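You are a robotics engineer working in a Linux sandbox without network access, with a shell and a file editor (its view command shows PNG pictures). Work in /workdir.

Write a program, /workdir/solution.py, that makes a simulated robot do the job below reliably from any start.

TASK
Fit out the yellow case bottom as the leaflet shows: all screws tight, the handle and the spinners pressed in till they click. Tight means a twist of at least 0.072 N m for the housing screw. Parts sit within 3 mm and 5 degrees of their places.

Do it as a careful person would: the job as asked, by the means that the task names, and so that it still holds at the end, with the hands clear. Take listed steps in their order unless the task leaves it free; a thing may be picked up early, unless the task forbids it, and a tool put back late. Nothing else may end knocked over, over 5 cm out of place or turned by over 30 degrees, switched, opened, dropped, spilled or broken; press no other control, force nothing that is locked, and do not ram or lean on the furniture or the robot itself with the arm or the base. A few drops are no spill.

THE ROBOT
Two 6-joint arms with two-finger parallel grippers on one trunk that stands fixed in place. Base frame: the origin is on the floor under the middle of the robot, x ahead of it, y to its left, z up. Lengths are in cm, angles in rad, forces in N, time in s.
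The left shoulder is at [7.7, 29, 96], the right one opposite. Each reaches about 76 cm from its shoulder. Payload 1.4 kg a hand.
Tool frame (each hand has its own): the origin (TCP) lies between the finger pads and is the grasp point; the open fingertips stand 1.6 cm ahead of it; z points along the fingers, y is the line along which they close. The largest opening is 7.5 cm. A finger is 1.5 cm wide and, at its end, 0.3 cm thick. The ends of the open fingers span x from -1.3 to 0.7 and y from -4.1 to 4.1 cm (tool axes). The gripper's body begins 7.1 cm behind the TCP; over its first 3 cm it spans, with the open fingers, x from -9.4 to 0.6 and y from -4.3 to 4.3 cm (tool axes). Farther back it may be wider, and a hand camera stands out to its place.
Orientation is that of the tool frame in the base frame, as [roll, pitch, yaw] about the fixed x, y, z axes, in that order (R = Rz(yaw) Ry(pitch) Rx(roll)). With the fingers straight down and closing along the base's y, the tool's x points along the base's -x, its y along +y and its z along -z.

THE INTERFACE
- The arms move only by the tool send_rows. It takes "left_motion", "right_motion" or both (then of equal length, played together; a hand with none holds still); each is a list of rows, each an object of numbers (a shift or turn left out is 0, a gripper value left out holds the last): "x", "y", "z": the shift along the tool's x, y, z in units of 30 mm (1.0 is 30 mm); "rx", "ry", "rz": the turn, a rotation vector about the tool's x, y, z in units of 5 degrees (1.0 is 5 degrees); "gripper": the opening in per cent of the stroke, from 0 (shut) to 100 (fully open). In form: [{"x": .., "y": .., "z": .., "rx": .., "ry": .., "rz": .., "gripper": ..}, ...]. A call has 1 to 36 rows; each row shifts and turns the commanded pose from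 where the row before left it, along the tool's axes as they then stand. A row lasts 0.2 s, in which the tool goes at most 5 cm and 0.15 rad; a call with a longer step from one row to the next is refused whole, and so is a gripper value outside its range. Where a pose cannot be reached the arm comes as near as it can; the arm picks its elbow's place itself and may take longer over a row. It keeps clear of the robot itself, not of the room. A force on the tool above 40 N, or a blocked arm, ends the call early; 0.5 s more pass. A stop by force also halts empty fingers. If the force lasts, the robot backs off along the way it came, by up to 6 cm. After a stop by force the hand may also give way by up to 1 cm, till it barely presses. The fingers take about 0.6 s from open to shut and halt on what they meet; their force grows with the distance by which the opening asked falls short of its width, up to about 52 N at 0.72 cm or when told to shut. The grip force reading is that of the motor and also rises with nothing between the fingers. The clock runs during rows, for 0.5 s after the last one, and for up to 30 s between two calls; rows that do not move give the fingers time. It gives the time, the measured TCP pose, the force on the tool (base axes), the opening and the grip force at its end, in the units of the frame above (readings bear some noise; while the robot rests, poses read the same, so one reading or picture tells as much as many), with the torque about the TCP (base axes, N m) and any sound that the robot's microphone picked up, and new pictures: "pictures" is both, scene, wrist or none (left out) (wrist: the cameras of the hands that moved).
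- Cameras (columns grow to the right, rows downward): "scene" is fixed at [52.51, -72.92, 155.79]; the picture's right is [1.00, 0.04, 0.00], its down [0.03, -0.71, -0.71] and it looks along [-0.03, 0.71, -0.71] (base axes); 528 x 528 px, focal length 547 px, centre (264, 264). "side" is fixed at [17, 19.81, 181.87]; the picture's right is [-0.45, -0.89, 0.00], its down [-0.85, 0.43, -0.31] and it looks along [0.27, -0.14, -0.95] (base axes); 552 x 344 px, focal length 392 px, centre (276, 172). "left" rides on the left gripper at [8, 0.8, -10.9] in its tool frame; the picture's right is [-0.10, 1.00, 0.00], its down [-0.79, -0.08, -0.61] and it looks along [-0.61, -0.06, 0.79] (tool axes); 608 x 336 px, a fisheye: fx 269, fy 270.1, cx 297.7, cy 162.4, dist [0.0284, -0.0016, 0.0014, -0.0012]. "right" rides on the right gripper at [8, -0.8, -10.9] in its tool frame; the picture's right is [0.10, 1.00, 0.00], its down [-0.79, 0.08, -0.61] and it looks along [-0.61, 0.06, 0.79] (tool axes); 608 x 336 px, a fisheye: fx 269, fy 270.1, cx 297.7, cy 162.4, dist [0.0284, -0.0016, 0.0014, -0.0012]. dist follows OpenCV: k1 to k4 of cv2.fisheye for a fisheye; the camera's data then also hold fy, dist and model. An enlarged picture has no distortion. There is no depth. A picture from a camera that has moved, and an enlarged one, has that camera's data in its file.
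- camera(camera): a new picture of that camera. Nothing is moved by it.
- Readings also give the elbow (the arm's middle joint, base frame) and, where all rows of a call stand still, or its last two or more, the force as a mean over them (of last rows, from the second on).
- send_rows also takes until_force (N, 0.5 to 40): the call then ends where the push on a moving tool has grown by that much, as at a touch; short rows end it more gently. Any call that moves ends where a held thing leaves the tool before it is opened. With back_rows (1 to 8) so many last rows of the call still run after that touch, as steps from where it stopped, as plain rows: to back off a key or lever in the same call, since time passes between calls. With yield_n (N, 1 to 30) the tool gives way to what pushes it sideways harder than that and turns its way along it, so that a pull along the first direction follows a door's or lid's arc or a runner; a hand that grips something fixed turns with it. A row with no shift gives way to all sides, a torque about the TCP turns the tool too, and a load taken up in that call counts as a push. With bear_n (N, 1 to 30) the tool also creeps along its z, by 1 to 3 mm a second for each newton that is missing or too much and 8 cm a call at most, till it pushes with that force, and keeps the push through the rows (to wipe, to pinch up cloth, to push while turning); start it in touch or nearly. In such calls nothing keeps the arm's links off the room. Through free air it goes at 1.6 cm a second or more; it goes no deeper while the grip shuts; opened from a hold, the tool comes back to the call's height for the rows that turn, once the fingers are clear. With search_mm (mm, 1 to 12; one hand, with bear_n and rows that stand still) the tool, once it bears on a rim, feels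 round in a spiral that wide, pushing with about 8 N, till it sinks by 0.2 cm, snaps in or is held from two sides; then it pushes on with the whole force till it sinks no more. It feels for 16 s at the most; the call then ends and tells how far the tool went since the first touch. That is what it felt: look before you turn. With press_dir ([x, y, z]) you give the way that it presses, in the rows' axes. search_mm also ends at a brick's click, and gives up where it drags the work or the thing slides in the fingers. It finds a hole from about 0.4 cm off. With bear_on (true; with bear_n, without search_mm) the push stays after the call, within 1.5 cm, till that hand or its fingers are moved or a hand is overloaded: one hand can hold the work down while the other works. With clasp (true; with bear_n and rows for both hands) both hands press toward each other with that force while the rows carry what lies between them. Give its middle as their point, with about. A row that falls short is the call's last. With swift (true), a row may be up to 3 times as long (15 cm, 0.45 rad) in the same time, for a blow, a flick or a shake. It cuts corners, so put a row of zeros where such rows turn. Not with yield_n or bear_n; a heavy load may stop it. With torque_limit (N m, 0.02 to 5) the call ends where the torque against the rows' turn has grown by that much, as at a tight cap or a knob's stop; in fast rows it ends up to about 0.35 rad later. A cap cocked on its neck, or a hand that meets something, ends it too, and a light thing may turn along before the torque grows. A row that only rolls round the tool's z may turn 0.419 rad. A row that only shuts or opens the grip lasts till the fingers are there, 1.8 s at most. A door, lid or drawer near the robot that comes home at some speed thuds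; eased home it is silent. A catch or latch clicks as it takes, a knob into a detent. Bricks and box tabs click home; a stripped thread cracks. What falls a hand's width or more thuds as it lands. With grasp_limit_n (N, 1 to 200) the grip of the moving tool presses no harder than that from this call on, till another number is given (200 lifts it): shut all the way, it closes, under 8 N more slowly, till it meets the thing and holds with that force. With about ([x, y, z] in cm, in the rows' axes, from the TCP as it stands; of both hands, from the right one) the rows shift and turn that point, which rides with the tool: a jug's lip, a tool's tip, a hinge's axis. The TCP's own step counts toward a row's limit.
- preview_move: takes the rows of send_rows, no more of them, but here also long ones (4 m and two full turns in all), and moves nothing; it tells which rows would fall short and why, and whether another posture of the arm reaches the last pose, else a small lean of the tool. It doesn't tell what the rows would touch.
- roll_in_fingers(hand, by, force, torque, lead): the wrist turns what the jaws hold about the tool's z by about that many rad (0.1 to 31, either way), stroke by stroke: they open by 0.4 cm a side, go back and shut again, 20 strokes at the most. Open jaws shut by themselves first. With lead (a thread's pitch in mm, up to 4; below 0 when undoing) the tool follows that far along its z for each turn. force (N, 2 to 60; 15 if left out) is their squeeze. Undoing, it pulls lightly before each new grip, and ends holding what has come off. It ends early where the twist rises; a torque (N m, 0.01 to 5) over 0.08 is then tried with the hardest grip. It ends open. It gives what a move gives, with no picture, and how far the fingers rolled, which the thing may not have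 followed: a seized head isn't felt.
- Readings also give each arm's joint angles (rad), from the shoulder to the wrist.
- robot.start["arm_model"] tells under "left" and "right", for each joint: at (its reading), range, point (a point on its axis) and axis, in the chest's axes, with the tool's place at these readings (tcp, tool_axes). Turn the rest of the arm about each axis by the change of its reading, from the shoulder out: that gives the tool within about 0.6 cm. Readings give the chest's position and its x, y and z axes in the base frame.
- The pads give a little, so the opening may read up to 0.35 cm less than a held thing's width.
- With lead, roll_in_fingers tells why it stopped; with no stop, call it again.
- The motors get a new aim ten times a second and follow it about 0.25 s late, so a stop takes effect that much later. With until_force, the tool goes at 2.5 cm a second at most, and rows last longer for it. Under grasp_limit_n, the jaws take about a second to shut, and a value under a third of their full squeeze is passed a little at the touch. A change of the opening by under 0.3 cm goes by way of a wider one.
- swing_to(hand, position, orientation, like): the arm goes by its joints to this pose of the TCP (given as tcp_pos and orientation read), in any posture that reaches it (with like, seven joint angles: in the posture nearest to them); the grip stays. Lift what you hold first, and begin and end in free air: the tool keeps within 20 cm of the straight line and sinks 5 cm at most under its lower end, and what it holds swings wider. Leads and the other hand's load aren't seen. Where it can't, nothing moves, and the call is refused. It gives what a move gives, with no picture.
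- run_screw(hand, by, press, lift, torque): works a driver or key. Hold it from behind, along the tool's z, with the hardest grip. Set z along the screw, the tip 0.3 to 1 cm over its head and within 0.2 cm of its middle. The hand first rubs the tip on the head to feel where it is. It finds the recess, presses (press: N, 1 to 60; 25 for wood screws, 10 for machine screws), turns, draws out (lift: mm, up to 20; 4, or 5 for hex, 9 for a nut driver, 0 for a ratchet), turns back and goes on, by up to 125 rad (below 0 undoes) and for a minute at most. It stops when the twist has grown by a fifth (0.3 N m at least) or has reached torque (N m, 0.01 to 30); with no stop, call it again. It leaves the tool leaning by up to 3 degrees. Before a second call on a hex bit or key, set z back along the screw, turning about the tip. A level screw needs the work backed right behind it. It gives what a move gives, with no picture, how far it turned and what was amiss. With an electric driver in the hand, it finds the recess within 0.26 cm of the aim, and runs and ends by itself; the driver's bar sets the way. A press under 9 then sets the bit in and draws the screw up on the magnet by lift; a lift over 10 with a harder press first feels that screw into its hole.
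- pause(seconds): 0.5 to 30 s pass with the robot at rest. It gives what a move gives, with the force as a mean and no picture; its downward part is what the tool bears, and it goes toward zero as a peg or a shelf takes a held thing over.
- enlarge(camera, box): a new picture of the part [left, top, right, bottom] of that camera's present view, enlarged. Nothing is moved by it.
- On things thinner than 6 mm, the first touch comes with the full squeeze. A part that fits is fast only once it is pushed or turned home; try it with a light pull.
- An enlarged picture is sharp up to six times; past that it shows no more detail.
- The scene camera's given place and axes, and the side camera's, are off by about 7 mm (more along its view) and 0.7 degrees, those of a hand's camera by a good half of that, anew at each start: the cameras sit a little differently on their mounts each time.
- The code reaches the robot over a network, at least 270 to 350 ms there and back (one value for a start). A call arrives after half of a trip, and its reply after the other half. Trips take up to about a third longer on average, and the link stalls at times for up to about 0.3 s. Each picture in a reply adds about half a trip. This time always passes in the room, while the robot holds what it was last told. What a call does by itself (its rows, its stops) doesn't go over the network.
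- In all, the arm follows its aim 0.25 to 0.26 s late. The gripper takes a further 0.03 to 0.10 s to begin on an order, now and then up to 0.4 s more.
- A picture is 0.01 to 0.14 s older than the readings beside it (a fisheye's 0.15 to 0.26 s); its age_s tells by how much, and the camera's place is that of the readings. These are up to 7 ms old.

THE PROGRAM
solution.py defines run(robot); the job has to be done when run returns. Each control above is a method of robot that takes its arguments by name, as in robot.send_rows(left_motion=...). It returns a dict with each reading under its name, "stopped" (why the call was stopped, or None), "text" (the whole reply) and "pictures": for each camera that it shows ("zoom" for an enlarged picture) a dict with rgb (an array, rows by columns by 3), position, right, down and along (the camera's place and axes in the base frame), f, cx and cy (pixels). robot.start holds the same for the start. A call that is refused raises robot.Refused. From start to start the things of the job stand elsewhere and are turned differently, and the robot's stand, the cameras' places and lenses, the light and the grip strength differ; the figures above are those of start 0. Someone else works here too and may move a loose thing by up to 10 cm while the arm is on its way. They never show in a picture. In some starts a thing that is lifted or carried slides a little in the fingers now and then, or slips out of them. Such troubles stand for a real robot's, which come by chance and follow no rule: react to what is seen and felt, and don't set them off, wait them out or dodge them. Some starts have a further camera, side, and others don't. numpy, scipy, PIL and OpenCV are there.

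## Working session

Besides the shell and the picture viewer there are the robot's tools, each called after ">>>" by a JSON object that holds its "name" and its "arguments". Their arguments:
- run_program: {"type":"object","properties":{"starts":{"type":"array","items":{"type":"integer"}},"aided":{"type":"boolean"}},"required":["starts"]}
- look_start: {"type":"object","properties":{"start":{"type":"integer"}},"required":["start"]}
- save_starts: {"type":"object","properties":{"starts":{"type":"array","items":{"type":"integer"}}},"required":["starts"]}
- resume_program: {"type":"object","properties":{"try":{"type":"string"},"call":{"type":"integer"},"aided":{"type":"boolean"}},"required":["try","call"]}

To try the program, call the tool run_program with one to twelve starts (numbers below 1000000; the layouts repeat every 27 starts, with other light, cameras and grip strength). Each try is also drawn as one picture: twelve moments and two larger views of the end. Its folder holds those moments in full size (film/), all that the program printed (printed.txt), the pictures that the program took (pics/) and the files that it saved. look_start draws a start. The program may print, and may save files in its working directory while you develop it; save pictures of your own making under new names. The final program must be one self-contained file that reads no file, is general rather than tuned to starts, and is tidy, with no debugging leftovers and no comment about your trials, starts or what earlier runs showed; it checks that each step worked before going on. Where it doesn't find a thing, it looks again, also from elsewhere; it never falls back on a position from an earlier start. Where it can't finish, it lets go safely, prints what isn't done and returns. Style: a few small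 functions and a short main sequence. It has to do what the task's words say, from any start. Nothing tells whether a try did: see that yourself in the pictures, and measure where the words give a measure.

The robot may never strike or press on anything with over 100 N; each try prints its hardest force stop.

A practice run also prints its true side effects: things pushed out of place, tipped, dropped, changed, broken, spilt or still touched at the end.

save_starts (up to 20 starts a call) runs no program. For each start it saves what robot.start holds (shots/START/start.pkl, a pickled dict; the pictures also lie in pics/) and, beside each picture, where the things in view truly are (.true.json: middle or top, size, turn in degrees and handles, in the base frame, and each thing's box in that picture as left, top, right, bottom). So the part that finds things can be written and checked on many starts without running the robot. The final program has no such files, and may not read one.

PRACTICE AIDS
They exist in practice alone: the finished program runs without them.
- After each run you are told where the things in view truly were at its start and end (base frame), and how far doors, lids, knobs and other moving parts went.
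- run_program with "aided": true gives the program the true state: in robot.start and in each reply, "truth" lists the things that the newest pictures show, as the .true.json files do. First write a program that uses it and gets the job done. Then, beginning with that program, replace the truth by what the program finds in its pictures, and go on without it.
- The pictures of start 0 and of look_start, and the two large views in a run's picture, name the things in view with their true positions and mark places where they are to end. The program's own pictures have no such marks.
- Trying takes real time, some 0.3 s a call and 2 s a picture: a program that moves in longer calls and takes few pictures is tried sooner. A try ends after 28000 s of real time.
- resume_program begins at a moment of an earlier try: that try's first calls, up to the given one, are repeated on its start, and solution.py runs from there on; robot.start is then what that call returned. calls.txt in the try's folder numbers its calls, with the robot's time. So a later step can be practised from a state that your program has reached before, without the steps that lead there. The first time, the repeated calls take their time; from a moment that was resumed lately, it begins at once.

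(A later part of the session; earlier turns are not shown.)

```bash
cd /workdir; cat src/d_arm.py src/e_bench.py
```

```text
# ---------------------------------------------------------------- the arms

class Trouble(Exception):
    """A step didn't work out."""


EASY_POSTURE = np.array([0.0, 0.7, 1.2, 0.7, 1.57, 0.0])
STIFFNESS = np.array([8000, 8000, 8000, 1000, 1000, 1000])  # N cm per rad
FRICTION = np.array([0.007, 0.018, 0.012, 0.009, 0.008, 0.007])  # rad by which a joint trails its aim
SHAKE = np.array([0.007, 0.03, -0.025, -0.012, 0.009, 0.008])
PLAY = np.array([0.12, 0.04, 0.04, 0.04, 0.12, 0.12]) * DEG  # slack that the readings don't show
STRETCHED = 0.55  # elbow angle under which the arm is hard to steer
WIDE, SHUT = 7.5, 0.25


class Chain:
    """The joints of one arm, from the robot's own model of it."""

    def __init__(self, start, side):
        model = start["arm_model"][side]
        chest = frame(np.transpose(start["chest axes"]), start["chest position"])
        self.moving = np.flatnonzero(np.ptp(model["range"], axis=1) > 0)
        self.rest, self.limits = np.array(model["at"])[self.moving], np.array(model["range"])[self.moving].T
        self.axes = unit(np.array(model["axis"])[self.moving] @ chest[:3, :3].T)
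        self.points = apply(chest, model["point"])[self.moving]
        self.tool = chest @ frame(np.transpose(model["tool_axes"]), model["tcp"])

    def forward(self, q):
        """Tool poses, Jacobians and joint places for rows of joint angles."""
        T, axes, points = np.tile(np.eye(4), (len(q), 1, 1)), [], []
        for axis, point, angle in zip(self.axes, self.points, (q - self.rest).T):
            axes.append(T[:, :3, :3] @ axis)
            points.append(T[:, :3, :3] @ point + T[:, :3, 3])
            T[:, :3, :3] = T[:, :3, :3] @ Rotation.from_rotvec(np.outer(angle, axis)).as_matrix()
            T[:, :3, 3] = points[-1] - T[:, :3, :3] @ point
        T, axes, points = T @ self.tool, np.stack(axes, axis=1), np.stack(points, axis=1)
        return T, np.concatenate([np.cross(axes, T[:, None, :3, 3] - points), axes], axis=2).transpose(0, 2, 1), points

    def pose(self, q):
        return self.forward(q[None])[0][0]

    def jacobian(self, q):
        return self.forward(q[None])[1][0]

    def within(self, q):
        """Joint angles kept clear of the joints' ends and of a straight elbow."""
        return np.clip(q, np.where(np.arange(6) == 2, STRETCHED - 0.13, self.limits[0] + 0.03), self.limits[1] - 0.03)

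    def inverse(self, targets, seed=EASY_POSTURE, rounds=40, elbow=0.0):
        """Joint angles for many tool poses, with the elbow bent by so much at least, and how far each falls short (cm)."""
        targets, weight = np.reshape(targets, (-1, 4, 4)), np.array([1, 1, 1, 20, 20, 20])
        q, short, change = np.tile(seed, (len(targets), 1)), np.ones(len(targets)), np.ones(len(targets))
        low, high = np.where(np.arange(6) == 2, elbow, self.limits[0]), self.limits[1]
        for _ in range(rounds):
            busy = np.flatnonzero(change > 1e-5)
            if len(busy):
                T, J, _ = self.forward(q[busy])
                turn = Rotation.from_matrix(targets[busy, :3, :3] @ T[:, :3, :3].transpose(0, 2, 1)).as_rotvec()
                miss, Jt = np.c_[targets[busy, :3, 3] - T[:, :3, 3], turn] * weight, J.transpose(0, 2, 1) * weight
                for _ in range(2):
                    step = np.linalg.solve(Jt @ Jt.transpose(0, 2, 1) + 0.3 * np.eye(6), Jt @ miss[..., None])[..., 0]
                    Jt = Jt * np.where(step < 0, q[busy] > low, q[busy] < high)[..., None]
                change[busy], short[busy] = np.abs(step).max(axis=1), np.linalg.norm(miss, axis=1)
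                q[busy] = np.clip(q[busy] + step / np.maximum(change[busy, None] / 0.4, 1), low, high)
        return q, short


def shaken(aims, levels):
    """Aims with a to-and-fro of every joint added, which frees the joints from their friction."""
    return aims + np.outer(levels * (-1.0) ** np.arange(len(levels))[::-1], SHAKE)


class Arm:
    """An arm with its gripper and camera. Poses are true ones: those read, corrected by the measured offsets."""

    def __init__(self, robot, side):
        self.robot, self.side, self.chain = robot, side, Chain(robot.start, side)
        self.offsets, self.mount = np.zeros(6), np.eye(4)
        self.held, self.hold, self.grip, self.parked, self.clicks = None, None, np.eye(4), False, 0
        self.read(robot.start)
        self.aim = self.q
        self.lens = inv(self.pose) @ camera_pose(robot.start["pictures"][side])
        self.fisheye = View(robot.start["pictures"][side], np.eye(4))

    def read(self, reply):
        def value(name):
            return np.array(reply[f"{self.side}_{name}"])
        T = frame(Rotation.from_euler("xyz", value("orientation")).as_matrix(), value("tcp_pos"))
        self.q = self.chain.inverse(T, value("joint angles")[self.chain.moving])[0][0]
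        self.width, self.force, self.reply = float(value("width")), value("contact_force"), reply
        self.clicks += sum(line.count("snap") + line.count("click") for line in reply["text"].splitlines() if line.startswith("heard"))
        if self.held and (self.width > SHUT or reply.get("stopped")):
            self.held.T = self.pose @ self.grip

    @property
    def fumbled(self):
        """Whether the held thing has left its place between the pads."""
        return bool(self.held) and abs(self.width - self.hold.width + 0.1) > 0.55

    @property
    def pose(self):
        return self.chain.pose(self.q + self.offsets)

    def aims(self, poses, forces=(0, 0, 0), at=None):
        """Aims for the joints that bring the tool to the poses, there to push with the forces at a point."""
        q = self.chain.inverse(poses, self.q, elbow=STRETCHED)[0]
        T, J, _ = self.chain.forward(q)
        forces = np.atleast_2d(forces) + np.zeros((len(q), 3))
        torques = np.cross(0 * T[:, :3, 3] if at is None else at - T[:, :3, 3], forces)
        return q - self.offsets + (np.c_[forces, torques][:, None] @ J)[:, 0] / STIFFNESS

    def anchor(self, q):
        """Go to an aim by the joints; the robot's commanded pose is then known exactly, whatever it was before."""
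        goal, like = self.chain.pose(q), np.zeros(7)
        like[self.chain.moving] = q
        angles = Rotation.from_matrix(goal[:3, :3]).as_euler("xyz")
        try:
            self.read(self.robot.swing_to(hand=self.side, position=goal[:3, 3].tolist(), orientation=angles.tolist(), like=like.tolist()))
        except self.robot.Refused as refusal:
            raise Trouble(f"the {self.side} arm can't swing: {refusal}")
        self.aim = self.q if self.reply["stopped"] else q

    def swing(self, T):
        self.anchor(self.chain.within(self.chain.inverse(T, elbow=STRETCHED)[0][0] - self.offsets))
        self.play([self.aim] * 3)

    def play(self, aims, opening=None, pace=1.0, **options):
        """Send the joints through the aims, one row each, or more where a step is too long for the pace."""
        path, openings = [self.aim], []
        for aim, width in zip(self.chain.within(aims), np.broadcast_to(opening, len(aims))):
            move = self.chain.jacobian((path[-1] + aim) / 2) @ (aim - path[-1])
            size = max(np.linalg.norm(move[:3]) / 4, np.linalg.norm(move[3:]) / 0.13, np.abs(aim - path[-1]).max() / 0.2)
            path += list(np.linspace(path[-1], aim, int(size / pace) + 2)[1:])
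            openings += [width] * (int(size / pace) + 1)
        poses, rows = self.chain.forward(np.array(path))[0], []
        for step, width in zip(inv(poses[:-1]) @ poses[1:], openings):
            values = np.r_[step[:3, 3] / 3, Rotation.from_matrix(step[:3, :3]).as_rotvec() / (5 * DEG)]
            rows.append(dict(zip(("x", "y", "z", "rx", "ry", "rz"), values.round(6).tolist())))
            if width is not None:
                rows[-1]["gripper"] = float(np.clip(width / WIDE, 0, 1) * 100)
        self.aim, self.parked = path[-1], False
        for first in range(0, len(rows), 36):
            self.read(self.robot.send_rows(**{f"{self.side}_motion": rows[first:first + 36]}, **options))
            if self.reply["stopped"]:
                self.aim = self.q
                raise Trouble(self.reply["stopped"])
            if any("out of reach" in key for key in self.reply):
                log('   SHORT', [(k, v) for k, v in self.reply.items() if 'reach' in k], self.q, path[-1])  #L
                self.anchor(self.chain.within(self.q))
                raise Trouble(f"the {self.side} arm fell short")
            if self.fumbled:
                self.aim = self.q
                raise Trouble(f"the {self.held.name} has slipped from the fingers")

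    def glide(self, T):
        """Go to T, shaking the joints less and less so that they end in the middle of their friction."""
        count = int(np.linalg.norm(gap(self.pose, T)[:3]) / 0.6)
        aims = self.aims(np.array([*between(self.pose, T, count + 1)] + [T] * 10))
        self.play(shaken(aims, np.r_[[1.6] * count, np.linspace(2, 0.5, 10), 0]))
        bound = np.array([0.35] * 3 + [0.01] * 3)
        self.aim = self.aims(nudged(T, 0.4 * np.clip(gap(T, self.pose), -bound, bound)))[0]
        log('    glide', gap(T, self.pose) * [1, 1, 1, 57, 57, 57], 'q2 %.2f' % self.q[2], 'F', self.force)  #L

    def settle(self, T, within, weights=np.eye(3), tries=4):
        """Come to rest at T in free air, as exactly as the readings tell."""
        for _ in range(tries):
            self.glide(T)
            if np.linalg.norm(weights @ gap(self.pose, T)[:3]) < within:
                return

    def leading(self, poses, forces=(0, 0, 0), at=None):
        """Aims that draw the tool from the first pose through the others, running ahead by the joints' friction."""
        leads = [0 * FRICTION]
        for step in np.diff(self.aims(poses), axis=0):
            leads.append(np.clip(leads[-1] + 12 * step, -FRICTION, FRICTION))
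        return self.aims(poses, forces, at) + [leads[1], *leads[1:]]

    def lift(self, height):
        """Go straight up."""
        T = raised(self.pose, height)
        aims = self.leading(np.array([self.pose, *between(self.pose, T, 2 + int(height / 0.7))]))
        self.play([*aims, aims[-1], self.aims(T)[0]], pace=0.5)
        log('    lift', gap(T, self.pose) * [1, 1, 1, 57, 57, 57], 'F', self.force, 'w', self.width)  #L

    def fall_line(self):
        """The tool's motion per cm of sinking when the shoulder alone turns, and that turn."""
        rates = self.chain.jacobian(self.q)[:3, 1]
        return rates / -rates[2], np.eye(6)[1] / -rates[2]

    def lower(self, height):
        """Come down to a height, or to a light touch, by the shoulder alone, which keeps the tool on a known line."""
        turn = self.fall_line()[1]
        aim = self.aims(self.pose)[0] + np.sign(turn) * 0.7 * FRICTION
        for step in range(4):
            left = self.pose[2, 3] - height
            if left > 0.1:
                self.play(np.linspace(aim, aim + 0.8 * left * turn, 3))
                aim = self.aim
                log('    lower: left %.2f -> %.2f' % (left, self.pose[2, 3] - height), 'F', self.force)  #L
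                if step and self.pose[2, 3] - height > max(0.6, left - 0.1):
                    return

    def bear(self, T, forces, at, level=1.0, **options):
        """Stay at T and push with one force after the other, shaking the joints."""
        aims = self.aims(np.array([T] * len(forces)), forces, at)
        self.play(shaken(aims, level * np.minimum(1, np.arange(len(aims))[::-1] / 3)), **options)
        log('    bear', forces[-1], gap(T, self.pose) * [1, 1, 1, 57, 57, 57], 'F', self.force, 'w', self.width)  #L

    def set_fingers(self, opening, force=200):
        self.play([self.aims(self.pose)[0]] * 2, opening, grasp_limit_n=force)

    def picture(self, point=None, radius=None):
        """The hand camera's whole picture, or one enlarged round a point, and the camera's true pose."""
        if point is None:
            picture = self.robot.camera(camera=self.side)["pictures"][self.side]
        else:
            local = apply(inv(self.pose @ self.mount @ self.lens), point)
            size = self.fisheye.size
            half = np.clip(self.fisheye.focal[0] * np.arctan(radius / np.linalg.norm(local)), 45, size[1] / 2 - 1)
            centre = np.clip(self.fisheye.project(local), half, size - half - 1)
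            corners = np.r_[centre - half, centre + half].astype(int).tolist()
            picture = self.robot.enlarge(camera=self.side, box=corners)["pictures"]["zoom"]
        read, crept = self.chain.pose(self.q), np.array(picture["position"]) - apply(self.chain.pose(self.q), self.lens[:3, 3])
        self.q = self.chain.inverse(nudged(read, np.r_[crept, 0, 0, 0]), self.q)[0][0]
        return picture, self.pose @ self.mount @ inv(self.chain.pose(self.q)) @ camera_pose(picture)


# ---------------------------------------------------------------- the bench and what is on it

CAMERA = np.array([8, 0, -10.9])


class Thing:
    """A thing with its pose T, the thing that it sits on or in (None: the table or a hand), and its due pose there."""

    def __init__(self, name, shape, T, base=None):
        self.name, self.shape, self.T, self.base = name, shape, T, base
        self.local = inv(base.T) @ T if base else None
        self.spot = None  # where it was last put
        self.taken = self.fitted = self.lost = False
        self.stray = False  # it lies anywhere and anyhow


def hand_points(width):
    """Points on the skin of a gripper, in its tool frame; the fingers' ends come first."""
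    ends = [(x, k * (width / 2 + y), z) for k in (-1, 1) for z, thick in ((1.6, 0.25), (0.7, 0.4), (-0.2, 0.55), (-1, 0.7))
            for x in np.linspace(0.6, -0.6 - 0.85 * (1.6 - z), 3) for y in (0, thick)]
    blades = [(x, k * (width / 2 + y), z) for k in (-1, 1) for z, thick in ((-2.5, 1.3), (-4, 1.9), (-5.3, 2.4))
              for x in np.linspace(0.6, -0.6 - 0.85 * (1.6 - z), 3) for y in (0, thick)]
    body = box((0.6, -4.4, -9.4), (-4.5, -1.5, 1.5, 4.5), (-5.5, -10, -16))
    camera = CAMERA + box((-1.4, 1.4), (-2.1, 0, 2.1), (-2.6, 0.2)) @ pose(turn=(0, -0.66, 0))[:3, :3].T
    return np.array(ends), np.vstack([blades, body, camera])


class Bench:
    """Both arms and all that is known of the things on the table."""

    def __init__(self, robot):
        self.robot, self.things, self.table = robot, [], 74.0
        self.setbacks, self.dice = 0, np.random.default_rng(0)
        self.arms = self.left, self.right = Arm(robot, "left"), Arm(robot, "right")

    def add(self, name, shape, T, base=None):
        self.things.append(Thing(name, shape, T, base))
        return self.things[-1]

    def named(self, name):
        return [thing for thing in self.things if thing.name == name]

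    def bearers(self, thing):
        """The thing and all that it sits on, the lowest first."""
        return self.bearers(thing.base) + [thing] if thing else []

    def riders(self, thing):
        direct = [other for other in self.things if other.base is thing]
        return direct + [rider for other in direct for rider in self.riders(other)]

    def put(self, thing, T):
        """Note a new pose of a thing; what sits on it goes along."""
        change = T @ inv(thing.T)
        for other in [thing] + self.riders(thing):
            other.T = change @ other.T

    def whole(self, thing):
        """The shape of a thing with all that sits on it."""
        return joined([(other.shape, inv(thing.T) @ other.T) for other in [thing] + self.riders(thing)])

    def whim(self, size=None):
        """Chance costs that make a choice come out differently after a setback."""
        return self.dice.random(size) * min(1.0, 0.3 * self.setbacks)

    def upright(self, thing):
        return flat(*thing.T[:2, 3], self.table, yaw_of(thing.T))

    def clearance(self, points, without=()):
        """Least distance of each set of points from the table and the things."""
        least = points[..., 2] - self.table
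        for thing in self.things:
            if thing not in without:
                local, shape = apply(inv(thing.T), points), thing.shape
                near = np.all((local > shape.low - 4) & (local < shape.high + 4), axis=-1)
                beyond = np.maximum(shape.boxes[:, 0] - local[near, None], local[near, None] - shape.boxes[:, 1])
                distance = np.linalg.norm(np.maximum(beyond, 0), axis=2) + np.minimum(beyond.max(axis=2), 0)
                least[near] = np.minimum(least[near], distance.min(axis=1))
        return least.min(axis=-1)

    # ---- moving about

    def room(self, arm, poses):
        """Clearance of the hand and what it holds at each of the poses."""
        points = np.vstack(hand_points(arm.width))
        if arm.held:
            points = np.vstack([points, apply(arm.grip, arm.held.shape.points[::7])])
        return self.clearance(placed(poses, points), [arm.held])

    def park(self, arm):
        if not arm.parked:
            side = 1 if arm is self.left else -1
            self.travel(arm, raised(arm.pose, 4), make_way=False)
            self.travel(arm, hand((26, side * 42, 101), side * 0.5, 0), make_way=False)
            arm.swing(hand((26, side * 42, 101), side * 0.5, 0))
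            arm.parked = True

    def travel(self, arm, T, opening=None, make_way=True):
        """Go to T, up and over whatever is in the way, with the other arm stood aside."""
        if make_way:
            self.park(self.right if arm is self.left else self.left)
        here, aim = arm.pose, arm.aims(T)[0]
        needed = min(2.0, *(self.room(arm, np.array([here, T])) - 0.1))
        for top in min(here[2, 3], T[2, 3]) + np.arange(0, 30, 1.5):
            ends = [raised(end, max(0, top - end[2, 3])) for end in (here, T)]
            up, down = arm.aims(between(here, ends[0], 2)), arm.aims(between(T, ends[1], 2))[::-1]
            room = self.room(arm, arm.chain.forward(np.linspace(up[-1], down[0], 30) + arm.offsets)[0])
            if room.min() > needed and (room[3:-3].min() > 2.0 or np.linalg.norm(gap(here, T)[:2]) < 3):
                break
        aims = [*up] * int(ends[0][2, 3] > here[2, 3]) + [*down] * int(ends[1][2, 3] > T[2, 3]) + [aim] * 3
        arm.play(aims, opening, pace=0.6 if arm.held else 0.9)

    def viewpoint(self, arm, point, distance, turn=0.0, least_tilt=0):
        """The steepest pose in reach from which the hand camera sees a point just clear of the fingers."""
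        outward = point - arm.chain.points[0]
        heading, sight = np.arctan2(outward[1], outward[0]) + turn, arm.lens[:3, 3] + distance * unit(np.array([-0.45, 0, 1]))
        poses = np.array([hand(point, heading, tilt * DEG) @ pose(-sight) for tilt in range(least_tilt, 65, 5)])
        short = arm.chain.inverse(poses, elbow=STRETCHED)[1]
        return poses[np.argmin(short + (self.room(arm, poses) < 3) * 5 + 0.01 * np.arange(len(poses)))]

    # ---- looking

    def look(self, arm, point=None, radius=None):
        picture, camera = arm.picture(point, radius)
        view = View(picture, camera)
        view.gripper = gripper(arm.pose, arm.width)
        return view

    def measure(self, view, thing, prior, spread, enough):
        """Fit a thing in a view, where the gripper and the other things may hide parts of it; a rack goes with its parts."""
        change, riders, rack = prior @ inv(thing.T), self.riders(thing), "rack" in thing.name
        view.others = view.gripper + [(other.shape, change @ other.T if other in riders else other.T) for other in self.things
                                      if other is not thing and not other.lost and not (rack and other in riders)]
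        return best_fit([view], self.whole(thing) if rack else thing.shape, prior, spread, enough)


def placed(poses, points):
    return points @ poses[:, :3, :3].transpose(0, 2, 1) + poses[:, None, :3, 3]


def find_case(bench):
    """Roughly place the case from the room's cameras, with the arms out of the way if need be."""
    for cameras in (["scene"], ["scene", "left", "right"]):
        for camera in cameras:
            picture = bench.robot.camera(camera=camera)["pictures"][camera]
            view = View(picture, camera_pose(picture))
            for guess in scan(view, CASE, flat(z=bench.table), (55, 0), 35, 2):
                T, match, _ = fit([view], CASE, guess, loose(2, 6, 1.5, 1))
                if match > 0.5:
                    return bench.add("case", CASE, flat(*T[:2, 3], bench.table, yaw_of(T) % np.pi - np.pi))
        for arm in bench.arms:
            bench.park(arm)
    raise Trouble("the case is not to be seen")


def measure_mount(arm, views):
    """Where the camera really sits on the hand, from the fingers in its pictures."""
    shapes = gripper(np.eye(4), arm.width)
    for view in views:
        view.others = shapes[2:]
    arm.mount = inv(best_fit(views, joined(shapes[:2]), np.eye(4), seen_from(arm.lens[:3, 3], np.eye(4), 0.4, 0.4), 0.6)[0])


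def solve_offsets(bench, case, sightings):
    """Joint offsets of both arms and the pose of the case that agree best with all sightings of it."""
    start = np.r_[case.T[:3, 3], yaw_of(case.T)]

    def misses(x):
        out = [x[:12] / (1.5 * DEG), (x[12:] - start) / (2, 2, 1, 2 * DEG)]
        for arm, q, seen, whiten in sightings:
            offsets = x[:6] if arm is bench.left else x[6:12]
            out.append(whiten @ gap(arm.chain.pose(q + offsets) @ seen, flat(*x[12:])))
        return np.concatenate(out)
    x = least_squares(misses, np.r_[bench.left.offsets, bench.right.offsets, start], loss="soft_l1", f_scale=2, x_scale="jac").x
    bench.left.offsets, bench.right.offsets, bench.table, case.T = x[:6], x[6:12], x[14], flat(*x[12:])


def calibrate(bench, case):
    """Each hand camera looks at the case from several sides, to learn how far the readings are off."""
    sightings = []
    for arm, end in ((bench.left, -1), (bench.right, 1)):
        tour = [((end * 4, 0), 34, 0, 0), ((end * 9, -4), 24, 0.5, 0), ((end * 9, 3), 24, -0.5, 10),
                ((0, 0), 24, 0, 35), ((end * 6, -3), 22, end * 0.9, 20), ((-end * 4, -2), 24, -end * 0.3, 20)]
        for stop, (spot, distance, turn, tilt) in enumerate(tour):
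            goal, first = bench.viewpoint(arm, apply(case.T, (*spot, DECK)), distance, turn, tilt), stop == 0
            if first:
                bench.park(bench.right if arm is bench.left else bench.left)
                arm.swing(goal)
            else:
                bench.travel(arm, goal)
            picture, camera = arm.picture()
            if first:
                measure_mount(arm, [View(picture, inv(arm.pose @ arm.mount) @ camera)])
                camera = arm.pose @ arm.mount @ inv(arm.chain.pose(arm.q)) @ camera_pose(picture)
            view = View(picture, camera, gripper(arm.pose, arm.width))
            T, match, covariance = best_fit([view], CASE, case.T, seen_from(view.eye, case.T, *((1.5, 3) if first else (0.6, 1))), 0.66, 10)
            if match > 0.6:
                slack = arm.chain.jacobian(arm.q) * PLAY
                slack[:3] += np.cross(slack[3:].T, T[:3, 3] - arm.pose[:3, 3]).T
                noise = 4 * covariance + slack @ slack.T + loose(0.03, 0.05) ** 2
                sightings.append((arm, arm.q, inv(arm.pose) @ T, inv(np.linalg.cholesky(noise))))
                solve_offsets(bench, case, sightings)
        if sum(sighting[0] is arm for sighting in sightings) < 3:
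            raise Trouble(f"the {arm.side} hand's camera doesn't make out the case")


def pick_out(bench, view, shape, middle, wanted, least, without=(), hints=()):
    """Up to so many poses at which a view shows a shape standing on the table, other than where known things are."""
    view.others = view.gripper + [(thing.shape, thing.T) for thing in bench.things if thing not in without]
    guesses = [*hints, *scan(view, shape, flat(z=bench.table), middle, 28, 3 + 3 * wanted)]
    fits, found = [fit([view], shape, guess, loose(1, 8, 0.3, 0.5)) for guess in guesses], []
    for T, match, _ in sorted(fits, key=lambda result: -result[1]):
        if len(found) < wanted and match > least and view.share_shown(shape, T) > least:
            found.append(T)
            view.others.append((shape, T))
    return found


STOCK = {"housing": (HOUSING, 4, None, None, []), "handle": (HANDLE, 1, None, None, []),
         "screw rack": (SCREW_RACK, 1, "screw", SCREW, SCREW_SLOTS), "bush rack": (BUSH_RACK, 1, "bush", BUSH, BUSH_SLOTS),
         "spinner rack": (SPINNER_RACK, 1, "spinner", SPINNER, SPINNER_SLOTS), "screwdriver": (DRIVER, 1, None, None, [])}


def survey(bench):
    """Look over the table, from place to place, till all the things are found."""
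    def missing():
        return {name: entry[1] - len(bench.named(name)) for name, entry in STOCK.items() if entry[1] > len(bench.named(name))}
    for x, y in ((44, -28), (60, -32), (45, 28), (63, 33), (70, 42), (50, 45), (42, 5), (44, -42), (68, -42), (72, 25), (66, -20)):
        arm, middle = bench.left if y > 0 else bench.right, np.array([x, y, bench.table])
        if set(missing()) - {"screwdriver"}:
            bench.travel(arm, bench.viewpoint(arm, middle, 34), WIDE)
            view = bench.look(arm)
            for name, wanted in missing().items():
                shape, _, part, part_shape, slots = STOCK[name]
                for T in pick_out(bench, view, joined([(shape, np.eye(4))] + [(part_shape, slot) for slot in slots]), middle, wanted, 0.72):
                    thing = bench.add(name, shape, T)
                    for slot in slots:
                        bench.add(part, part_shape, T @ slot, thing)
                    bench.put(thing, bench.upright(thing))
                    log('found', name, T[:3, 3], yaw_of(T) / DEG)  #L
    if set(missing()) - {"screwdriver"}:
        raise Trouble(f"not found on the table: {missing()}")
```

```bash
cd /workdir; cat src/f_plan.py src/g_act.py
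```

```text
# ---------------------------------------------------------------- planning how a part gets to its place

class Hold:
    """A way to hold an upright part: where the pads meet it, how far the fingers reach below that, their heading and gap."""

    tilts = np.arange(0, 58, 3) * DEG

    def __init__(self, point, drop, heading, width, cost=0.0):
        self.point, self.drop, self.heading, self.width, self.cost = np.array(point), drop, heading * DEG, width, cost
        self.opening = min(WIDE, width + (1.5 if width > 1 else 0.8))

    def tool(self, tilt):
        """The tool's pose in the part's axes."""
        back = self.drop * np.tan(tilt)
        ahead = (min(self.drop / np.tan(tilt + 1e-6), 1.2 / np.cos(tilt) - back) - back) / 2
        return flat(*self.point, self.heading) @ hand((-ahead, 0, -self.drop), 0, tilt) @ pose((-0.6, 0, -1.6))


class AnyHold(Hold):
    """A hold from any side, for a part that has fallen over; pad is the (x, z) of the pads' point in the tool frame."""

    tilts = np.arange(-126, 127, 6) * DEG

    def __init__(self, point, pad, heading, width):
        super().__init__(point, 0.0, heading, width, 0.5)
        self.pad = pad

    def tool(self, tilt):
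        return hand(self.point, self.heading, tilt) @ pose((-self.pad[0], 0, -self.pad[1]))


class Spot:
    """A place for a part: its pose in the axes of the thing that bears it (None: the table), and how deep it goes in there."""

    def __init__(self, base, local, depth=0.0):
        self.base, self.local, self.depth = base, local, depth

    @property
    def T(self):
        return self.local if self.base is None else self.base.T @ self.local


HOLDS = {"housing": [Hold((BORE_X, 0, 1.6), 0.75, k * 90, 4.5) for k in (-1, 1)] + [Hold((1.2, 0, 1.5), 0.7, k, 5.6, 0.3) for k in (0, 180)]
         + [Hold((BORE_X, -k * 1.7, 1.8), 0.6, k * 90, 4.5, 0.4) for k in (-1, 1)],
         "handle": [Hold((x, 0, 2.8), 1.0, 0, 2.4, -0.1 * x) for x in (0, -1.5, -3)],
         "screw": [Hold((0, 0, 0.2), 0.3, 0, 0.9)],
         "bush": [Hold((0, 0, 0.2), 0.4, 0, 2.6)],
         "spinner": [Hold(AXLE, 2.0, k, 5.0) for k in (-90, 90)] + [Hold((1.0, 0, 3.8), 1.5, k, 4.3) for k in (0, 180)]}
ANY_HOLDS = {"housing": [AnyHold((BORE_X, 0, 1.1), (-0.1, 1.0), k, 5.6) for k in (0, 180)], "handle": [],
             "screw": [AnyHold((0, 0, 0.2), pad, 0, 0.9) for pad in ((-0.1, 1.45), (0.25, 1.42))],
             "bush": [AnyHold((0, 0, 0.2), (-0.1, 1.2), 0, 2.6)],
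             "spinner": [AnyHold(AXLE, (-0.6, 0), k, 5.0 if k % 180 else 4.3) for k in (0, 90, 180, 270)]}
ROUND = ("screw", "bush")
RESTS = {"housing": [(0, 0, 0), (180, 0, 0), (0, 90, 0), (90, 0, 0), (-90, 0, 0)], "handle": [(0, 0, 0), (90, 0, 0), (180, 0, 0)],
         "screw": [(0, 0, 0), (0, 78, 0)], "bush": [(0, 0, 0), (0, 67, 0), (180, 0, 0)],
         "spinner": [(0, 51, 0), (0, -99, 0), (90, 0, 0), (-90, 0, 0)]}


def like_poses(name, T):
    """The poses in which a part looks the same as at T."""
    count, level = (18, np.arctan2(T[2, 1], T[2, 0])) if name in ROUND else (1 + (name == "handle"), 0)
    return np.array([T @ flat(yaw=level + 2 * np.pi * k / count) for k in range(count)])


def yaws_for(name, T, step):
    """Turns about the vertical, so many degrees apart, as far as they make a difference to a part that lies like T."""
    return [flat(yaw=yaw * DEG) for yaw in range(0, 1 if name in ROUND and abs(T[2, 2]) > 0.99 else 360, step)]


def rests(part):
    """The ways in which a part can lie on a level surface: its pose with its middle at the origin, and half its height."""
    for turn in RESTS[part.name]:
        T = pose(turn=np.array(turn) * DEG)
        points = apply(T, part.shape.points)
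        yield pose(-(points.min(axis=0) + points.max(axis=0)) / 2) @ T, np.ptp(points[:, 2]) / 2


def bare_places(bench, part):
    """Close in front of each arm, the place on the table with the most room round it."""
    picture = bench.robot.start["pictures"]["scene"]
    view, rings = View(picture, camera_pose(picture)), lathe([(radius, 0) for radius in (1, 2, 3, 4.5, 7)], sides=12)
    for arm in bench.arms:
        places = box(np.arange(36, 47), arm.chain.points[0][1] + np.arange(-24, 25, 2), (bench.table,))
        bare = sample(view.tones, view.project(places[:, None] + rings[:48]))[..., BLUE].mean(axis=1)
        free = (bench.clearance((places[:, None] + rings + UP)[:, :, None], [part]) > 0.9).mean(axis=1)
        yield places[np.argmax(bare + free - 0.01 * np.linalg.norm(places - arm.chain.points[0], axis=1))]


def stands(bench, part, further):
    """Free places where a part can be set down on its way, to be taken anew; further ones are in its rack and on the table."""
    name, case = part.name, bench.named("case")[0]
    base_name, depth, seats = {"screw": ("housing", FLANGE, [flat(HOLE_X, 0, 1.14)]), "spinner": ("bush", 1.5, [flat(z=0.7)]),
                               "bush": ("case", 0, [flat(x, -6, DECK + 1.2) for x in (-3, 3)])}.get(name, ("case", 0, [flat(0, -5.5, DECK)]))
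    spots = [Spot(base, seat @ turn, depth) for base in bench.named(base_name) if base.fitted or base is case
             for seat in seats for turn in yaws_for(name, seat, 360 if name == "handle" else 30)]
    if further:
        spots += [Spot(rack, slot @ turn, rack.shape.high[2] - slot[2, 3] - part.shape.low[2]) for rack in bench.named(name + " rack")
                  for slot in STOCK[rack.name][4] for turn in yaws_for(name, slot, 60)]
        spots += [Spot(None, flat(*place + height * UP) @ turn @ T) for place in bare_places(bench, part)
                  for T, height in list(rests(part))[name == "screw":] for turn in yaws_for(name, T, 45)]
    return [spot for spot in spots
            if bench.clearance(apply(raised(spot.T, 0.5), part.shape.points[::5]), [part] + bench.bearers(spot.base)) > 0.3]


def strain(bench, arm, poses, rise, opening, without):
    """How awkward it is for an arm to rise from each tool pose; infinite where that is out of reach or too near anything."""
    outward, incline = poses[:, :2, 3] - arm.chain.points[0][:2], np.abs(poses[:, 2, 1])
    askew = 1 - np.sum(unit(outward) * np.c_[poses[:, 1, 1], -poses[:, 0, 1]], axis=1)
    wrist = np.linalg.norm(outward - 17 * poses[:, :2, 2], axis=1)
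    costs, index = np.full(len(poses), np.inf), np.flatnonzero((askew < 1.4) & (wrist < 60) & (poses[:, 2, 2] < -0.25) & (incline < 0.5))
    q, short = arm.chain.inverse(np.r_[poses[index], raised(poses[index], rise)], rounds=12, elbow=STRETCHED)
    q, short = q.reshape(2, -1, 6), short.reshape(2, -1).max(axis=0)
    margin, elbow = np.minimum(q - arm.chain.limits[0], arm.chain.limits[1] - q).min(axis=(0, 2)), q[..., 2].min(axis=0)
    ok = (short < 0.02) & (margin > 0.12) & (elbow > STRETCHED + 0.05)
    if ok.any():
        index = index[ok]
        ends, body = (bench.clearance(placed(poses[index], points), without) for points in hand_points(opening))
        cost = (np.arccos(-0.999999 * poses[index, 2, 2]) / 0.9) ** 4 + 0.18 / (elbow[ok] - 0.5) + 0.03 / margin[ok]
        cost += 0.1 * askew[index] + 3 * incline[index] + 0.3 * (ends < 0.1) + 0.3 / np.maximum(body, 0.1) ** 2
        costs[index] = np.where((ends > 0.02) & (body > 0.4), cost + bench.whim(len(cost)), np.inf)
    return costs


def ways(bench, holds):
    return [(arm, hold, tilt) for hold in holds for arm in bench.arms for tilt in hold.tilts]


def reaches(bench, name, holds, T, rise, without):
    """For each of the ways to use the holds: the least strain of having a part at T, and the like pose that gives it."""
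    likes, rows = like_poses(name, T), []
    for hold in holds:
        poses = np.array([likes @ hold.tool(tilt) for tilt in hold.tilts]).reshape(-1, 4, 4)
        focus = apply(T, hold.point) - hold.drop * UP
        for arm in bench.arms:
            costs = strain(bench, arm, poses, rise, hold.opening, without) + hold.cost
            ok = np.flatnonzero(costs < np.inf)
            lines = focus + unit(placed(poses[ok], CAMERA[None]) - focus) * np.arange(0.8, 6, 0.5)[:, None]
            costs[ok] += bench.clearance(lines, without) < 0.2
            rows += list(costs.reshape(len(hold.tilts), -1))
    return np.min(rows, axis=1), likes[np.argmin(rows, axis=1)]


def plan(bench, parts, goal):
    """The first hop of the cheapest way for one of the parts to the goal: part, arm, hold, tilt, spot, and the part's turn there."""
    name, stray = parts[0].name, parts[0].stray
    holds, spots = HOLDS[name] + ANY_HOLDS[name] * stray, [goal] + stands(bench, parts[0], stray)
    ends = [reaches(bench, name, holds, spot.T, goal.depth + 1, parts if len(parts) == 1 else []) for spot in spots]
    starts = [reaches(bench, name, holds, part.T, goal.depth + 1, [part]) for part in parts]
    leaving = np.array([costs for costs, _ in ends])
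    arriving, onward = leaving + [[1 + (spot.base is None)] for spot in spots], np.r_[0, np.full(len(spots) - 1, np.inf)]
    for _ in range(4):
        onward = np.minimum(onward, (leaving + (arriving + onward[:, None]).min(axis=0)).min(axis=1))
    totals = np.array([costs + arriving + onward[:, None] + bench.whim() for costs, _ in starts])
    if totals.min() == np.inf:
        raise Trouble(f"no way to bring a {name} to its place")
    i, j, k = np.unravel_index(totals.argmin(), totals.shape)
    part, start = parts[i], starts[i][1][k]
    part.local, part.T = part.local @ inv(part.T) @ start if part.base else None, start
    arm, hold, tilt = ways(bench, holds)[k]  #L
    log('plan', name, part.T[:3, 3], '->', ends[j][1][k][:3, 3], spots[j].base.name if spots[j].base else 'table', 'goal' * int(j == 0), arm.side, type(hold).__name__, 'tilt %.0f' % (tilt / DEG),  #L
        'tool z', (start @ hold.tool(tilt))[:3, 2], (ends[j][1][k] @ hold.tool(tilt))[:3, 2], 'incline %.2f' % (start @ hold.tool(tilt))[2, 1], 'cost %.2f' % totals.min())  #L
    return part, *ways(bench, holds)[k], spots[j], inv(spots[j].T) @ ends[j][1][k]


def way_on(bench, arm, goal):
    """Where to put a part that is still held after a setback, if anywhere: the spot, and the part's turn there."""
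    part, best = arm.held, (np.inf, None)
    for spot in [goal] + stands(bench, part, True):
        likes = like_poses(part.name, spot.T)
        costs = strain(bench, arm, likes @ inv(arm.grip), spot.depth + 1, arm.hold.opening, [part])
        cost = costs.min() + (2 * bench.setbacks - 6 if spot is goal else (spot.base is None) + 2 * bench.whim())
        if cost < best[0]:
            best = (cost, (spot, inv(spot.T) @ likes[costs.argmin()]))
    return best[1]


# ---------------------------------------------------------------- picking and placing

SQUEEZE = {"housing": 40, "handle": 50, "screw": 30, "bush": 40, "spinner": 50}
PRESS = {"housing": 6, "screw": 6, "handle": 19, "bush": 3, "spinner": 19}
AIM = {"housing": 0.1, "handle": 0.08, "screw": 0.06, "bush": 0.07, "spinner": 0.07}


class Astray(Trouble):
    """A thing isn't where it was thought to be."""

    def __init__(self, thing):
        super().__init__(f"the {thing.name} isn't where it was")
        thing.lost = True


def slack(thing, again):
    """How far a thing may be from where it is expected, once what it sits on has been measured."""
    if thing.stray:
        spread = loose(0.25, 0, 0.15) if again else loose(0.5, 0, 0.35)
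        spread[3:, 3:] = thing.T[:3, :3] * (4, 4, 0.3 if thing.name in ROUND else 4) * DEG
        return spread
    if thing.base is None:
        return loose(0.2, 0.6, 0.12, 0.25) if again else loose(0.5, 1.5 if thing.name == "case" else 3, 0.3, 0.4)
    if thing.name == "screw" and thing.base.name == "housing":
        return loose(0.04, 1, 0.2, 0.3 if thing.fitted else 3)
    if thing.fitted:
        return loose(0.12, 1.5, 0.03, 0.3)
    return loose(0.3, 3, 0.03, 0.3) if thing.base.name == "case" else loose(0.12, 3, 0.1, 1 + (thing.name == "spinner"))


def sight(bench, arm, thing, point, again=False):
    """Measure afresh where a thing is, and all that it sits on, in pictures round a point."""
    view = None
    for other in bench.bearers(thing):
        if view is None or other.name == "screw":
            view = bench.look(arm, point, 4 if other.name == "screw" else 7)
        prior = other.base.T @ other.local if other.base else other.T if again or other.stray else bench.upright(other)
        enough = 0.6 if other.base or other.stray else 0.65 if other.name == "case" else 0.75
        T, match, _ = bench.measure(view, other, prior, slack(other, again), enough)
        if match > (0.25 if other.name in ROUND else 0.35 if other.name == "spinner" else 0.45):
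            bench.put(other, T)
        elif not other.fitted:
            raise Astray(other)
    return view


def swung(T):
    """Poses of a spinner that has its wheels where they are at T, and its stem elsewhere."""
    return [T @ pose(AXLE, (0, swing * DEG, 0)) @ pose(-AXLE) for swing in (-75, -50, -25, 25, 50, 75)]


def sight_held(bench, arm, view=None, doubt=0.13):
    """Measure how the held part lies between the pads."""
    part, small = arm.held, arm.held.name == "screw"
    if small or view is None:
        middle = apply(arm.pose @ arm.grip, (part.shape.low + part.shape.high) / 2)
        view = bench.look(arm, middle, max(3.5, 0.8 * np.max(part.shape.high - part.shape.low)))
    view.gripper = gripper(arm.pose, arm.width + 0.15)
    turns, axes, T = np.array([6, 4, 6] if small else [1, 3, 1]) * DEG, np.kron(np.eye(2), arm.pose[:3, :3]), arm.pose @ arm.grip
    found = bench.measure(view, part, T, axes @ np.diag([doubt, 0.08, doubt, *turns * doubt / 0.13]), 0.6)
    if found[1] < (0.4 if part.name in ROUND else 0.55):
        slid = min(0.7, part.shape.high[2] / 4)
        found = max(found, bench.measure(view, part, raised(T, -slid), axes @ np.diag([slid, 0.08, slid, *turns * (1, 3, 1)]), 0.62),
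                    key=itemgetter(1))
    if part.name == "spinner" and (found[1] < 0.5 or doubt > 0.2):
        tried = [bench.measure(view, part, T, axes @ np.diag([0.2, 0.08, 0.2, *turns * (1, 3, 1)]), 0) for T in swung(found[0])]
        found = max([found] + [other for other in tried if other[1] > found[1] + 0.05], key=itemgetter(1))
    log('    held', part.name, 'change', gap(T, found[0]) * [1, 1, 1, 57, 57, 57], 'w', arm.width)  #L
    if found[1] > 0.3:
        part.T, arm.grip = found[0], inv(arm.pose) @ found[0]


def headroom(part, T):
    """How far the hand has to rise from T for its fingers to be well over a part."""
    return apply(part.T, part.shape.points)[:, 2].max() - apply(T, box((-0.6, 0.6), (0,), (1.6,)))[:, 2].min() + 1


def peck(arm, T, within, beyond, weights=np.eye(2)):
    """From just above, come down on T and so much beyond, if nothing is in the way."""
    line = arm.fall_line()[0]
    arm.settle(nudged(T, np.r_[-0.9 * line, 0, 0, 0]), within, weights @ np.c_[np.eye(2), line[:2]])
    arm.lower(T[2, 3] - beyond)


def pick(bench, arm, part, hold, tilt):
    """Take hold of a part and lift it a little."""
    def grasp():
        return part.T @ hold.tool(tilt)
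    rise, stray = headroom(part, grasp()), part.stray
    bench.travel(arm, raised(grasp(), rise + 1.5), hold.opening + 1)
    sight(bench, arm, part, apply(part.T, hold.point))
    arm.glide(raised(grasp(), max(1.3, rise - 1 + 0.6 * stray)))
    sight(bench, arm, part, apply(part.T, hold.point), again=True)
    if hold.width < 3:
        arm.set_fingers(hold.opening)
    across = unit(grasp()[:2, 1])
    peck(arm, grasp(), AIM[part.name], 0.25 * (stray and part.name in ROUND), np.array([0.4 * across[::-1] * (1, -1), across]))
    log('   at part', gap(grasp(), arm.pose) * [1, 1, 1, 57, 57, 57])  #L
    if arm.pose[2, 3] < grasp()[2, 3] + max(0.3 + 0.2 * stray, 0.8 * hold.drop):
        arm.set_fingers(0, 7)
        arm.set_fingers(0, SQUEEZE[part.name])
    log('   closed', arm.width, gap(grasp(), arm.pose) * [1, 1, 1, 57, 57, 57], arm.reply[arm.side + '_grip_force'])  #L
    if abs(arm.width - hold.width + 0.1) > min(0.35, hold.width / 4):
        snap(bench, arm, part.T[:3, 3], 5, f'miss{bench.robot.n}')  #L
        arm.set_fingers(hold.opening)
        arm.lift(rise)
        raise Trouble(f"the {part.name} isn't between the fingers")
    middle = apply(inv(arm.pose) @ part.T, hold.point)
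    arm.held, arm.hold, arm.grip = part, hold, pose((0, -middle[1], 0)) @ inv(arm.pose) @ part.T
    part.base, part.spot, part.taken, part.stray = None, None, True, False
    arm.lift(2.5)
    sight_held(bench, arm, doubt=0.25 if stray else 0.13)


def enter(bench, arm, spot, turn):
    """Start the held part into a spot; gives the tool pose that seats it."""
    def seat():
        return spot.T @ turn @ inv(arm.grip)

    def entered():
        log('   entered?', gap(seat(), arm.pose) * [1, 1, 1, 57, 57, 57], 'depth', spot.depth)  #L
        return not spot.depth or arm.pose[2, 3] < seat()[2, 3] + spot.depth - 0.22
    bench.travel(arm, raised(seat(), spot.depth + 3))
    arm.clicks = 0
    sight_held(bench, arm, sight(bench, arm, spot.base, spot.T[:3, 3]) if spot.base else None)
    for _ in range(6):
        if spot.depth:
            arm.glide(raised(seat(), spot.depth + 1.1))
            sight_held(bench, arm, sight(bench, arm, spot.base, spot.T[:3, 3], again=True))
        peck(arm, raised(seat(), spot.depth + 0.5 * (not spot.base)), AIM[arm.held.name] if spot.depth else 0.3, 0.4 if spot.base else 1.2)
        if not entered():
            arm.bear(arm.pose, [(0, 0, -2.5)] * 6, spot.T[:3, 3], 0.7)
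        if entered():
            return seat()
        arm.lift(0.8)
    raise Trouble(f"the {arm.held.name} doesn't go in")


def press(arm, seat, at, most):
    """Push toward the seat, harder whenever that brings nothing, up to so many newtons or till it clicks."""
    force = 3
    for _ in range(14):
        before = arm.pose[2, 3]
        try:
            arm.bear(raised(seat, before - seat[2, 3] - 0.2), [(0, 0, -force)] * 5, at, 0.7)
        except Trouble:
            break
        log('   press %.0f N: over seat %.2f' % (force, arm.pose[2, 3] - seat[2, 3]), 'clicks', arm.clicks)  #L
        if before - arm.pose[2, 3] < 0.15:
            if force >= most or arm.clicks:
                break
            force = min(most, force + 4)
    arm.bear(arm.pose, [(0, 0, -1)] * 5, at, 0.8)


def place(bench, arm, spot, turn, final):
    """Put the held part on or into a spot, press it home if that is its final place, and take the hand away."""
    part, seat = arm.held, enter(bench, arm, spot, turn)
    if final:
        press(arm, seat, spot.T[:3, 3], PRESS[part.name])
        if not arm.clicks:
            sight_held(bench, arm, sight(bench, arm, spot.base, spot.T[:3, 3], again=True))
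        log('  SEATED', part.name, 'over seat %.2f seen %.2f' % (arm.pose[2, 3] - seat[2, 3], part.T[2, 3] - spot.T[2, 3]), 'clicks', arm.clicks)  #L
        if not arm.clicks and part.T[2, 3] > spot.T[2, 3] + 0.2:
            raise Trouble(f"the {part.name} doesn't go home")
    elif spot.depth:
        arm.lower(seat[2, 3] + 0.4)
        log('  STAGED', part.name, 'over seat %.2f' % (arm.pose[2, 3] - seat[2, 3]), 'clicks', arm.clicks)  #L
    T = spot.T @ turn
    part.T = T if spot.depth else nudged(T, gap(T, part.T) * (1, 1, 0, 0, 0, 1))
    part.base, part.local, part.stray = spot.base, inv(spot.base.T) @ part.T if spot.base else None, not spot.base
    arm.held, part.spot, part.fitted = None, spot, part.name == "spinner" and arm.clicks > 0
    arm.set_fingers(arm.hold.opening)
    arm.lift(headroom(part, arm.pose))
    snap(bench, arm, spot.T[:3, 3], 7, f'put{bench.robot.n}_{part.name}'); truth_of(bench, part)  #L


def let_go(bench, arm):
    """Open a hand that can't go on with its part, low over whatever is under it if the part is still there."""
    part, poses = arm.held, np.array([raised(arm.pose, -depth) for depth in np.arange(0, 40, 0.5)])
    poses = poses[:np.argmax(bench.room(arm, poses) < 0.6) + 1]
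    arm.held, part.lost = None, True
    if arm.width > SHUT:
        arm.play(arm.aims(poses))
    part.T = raised(part.T, bench.table + 1 - part.T[2, 3])
    arm.set_fingers(arm.hold.opening)
    arm.lift(4)
```

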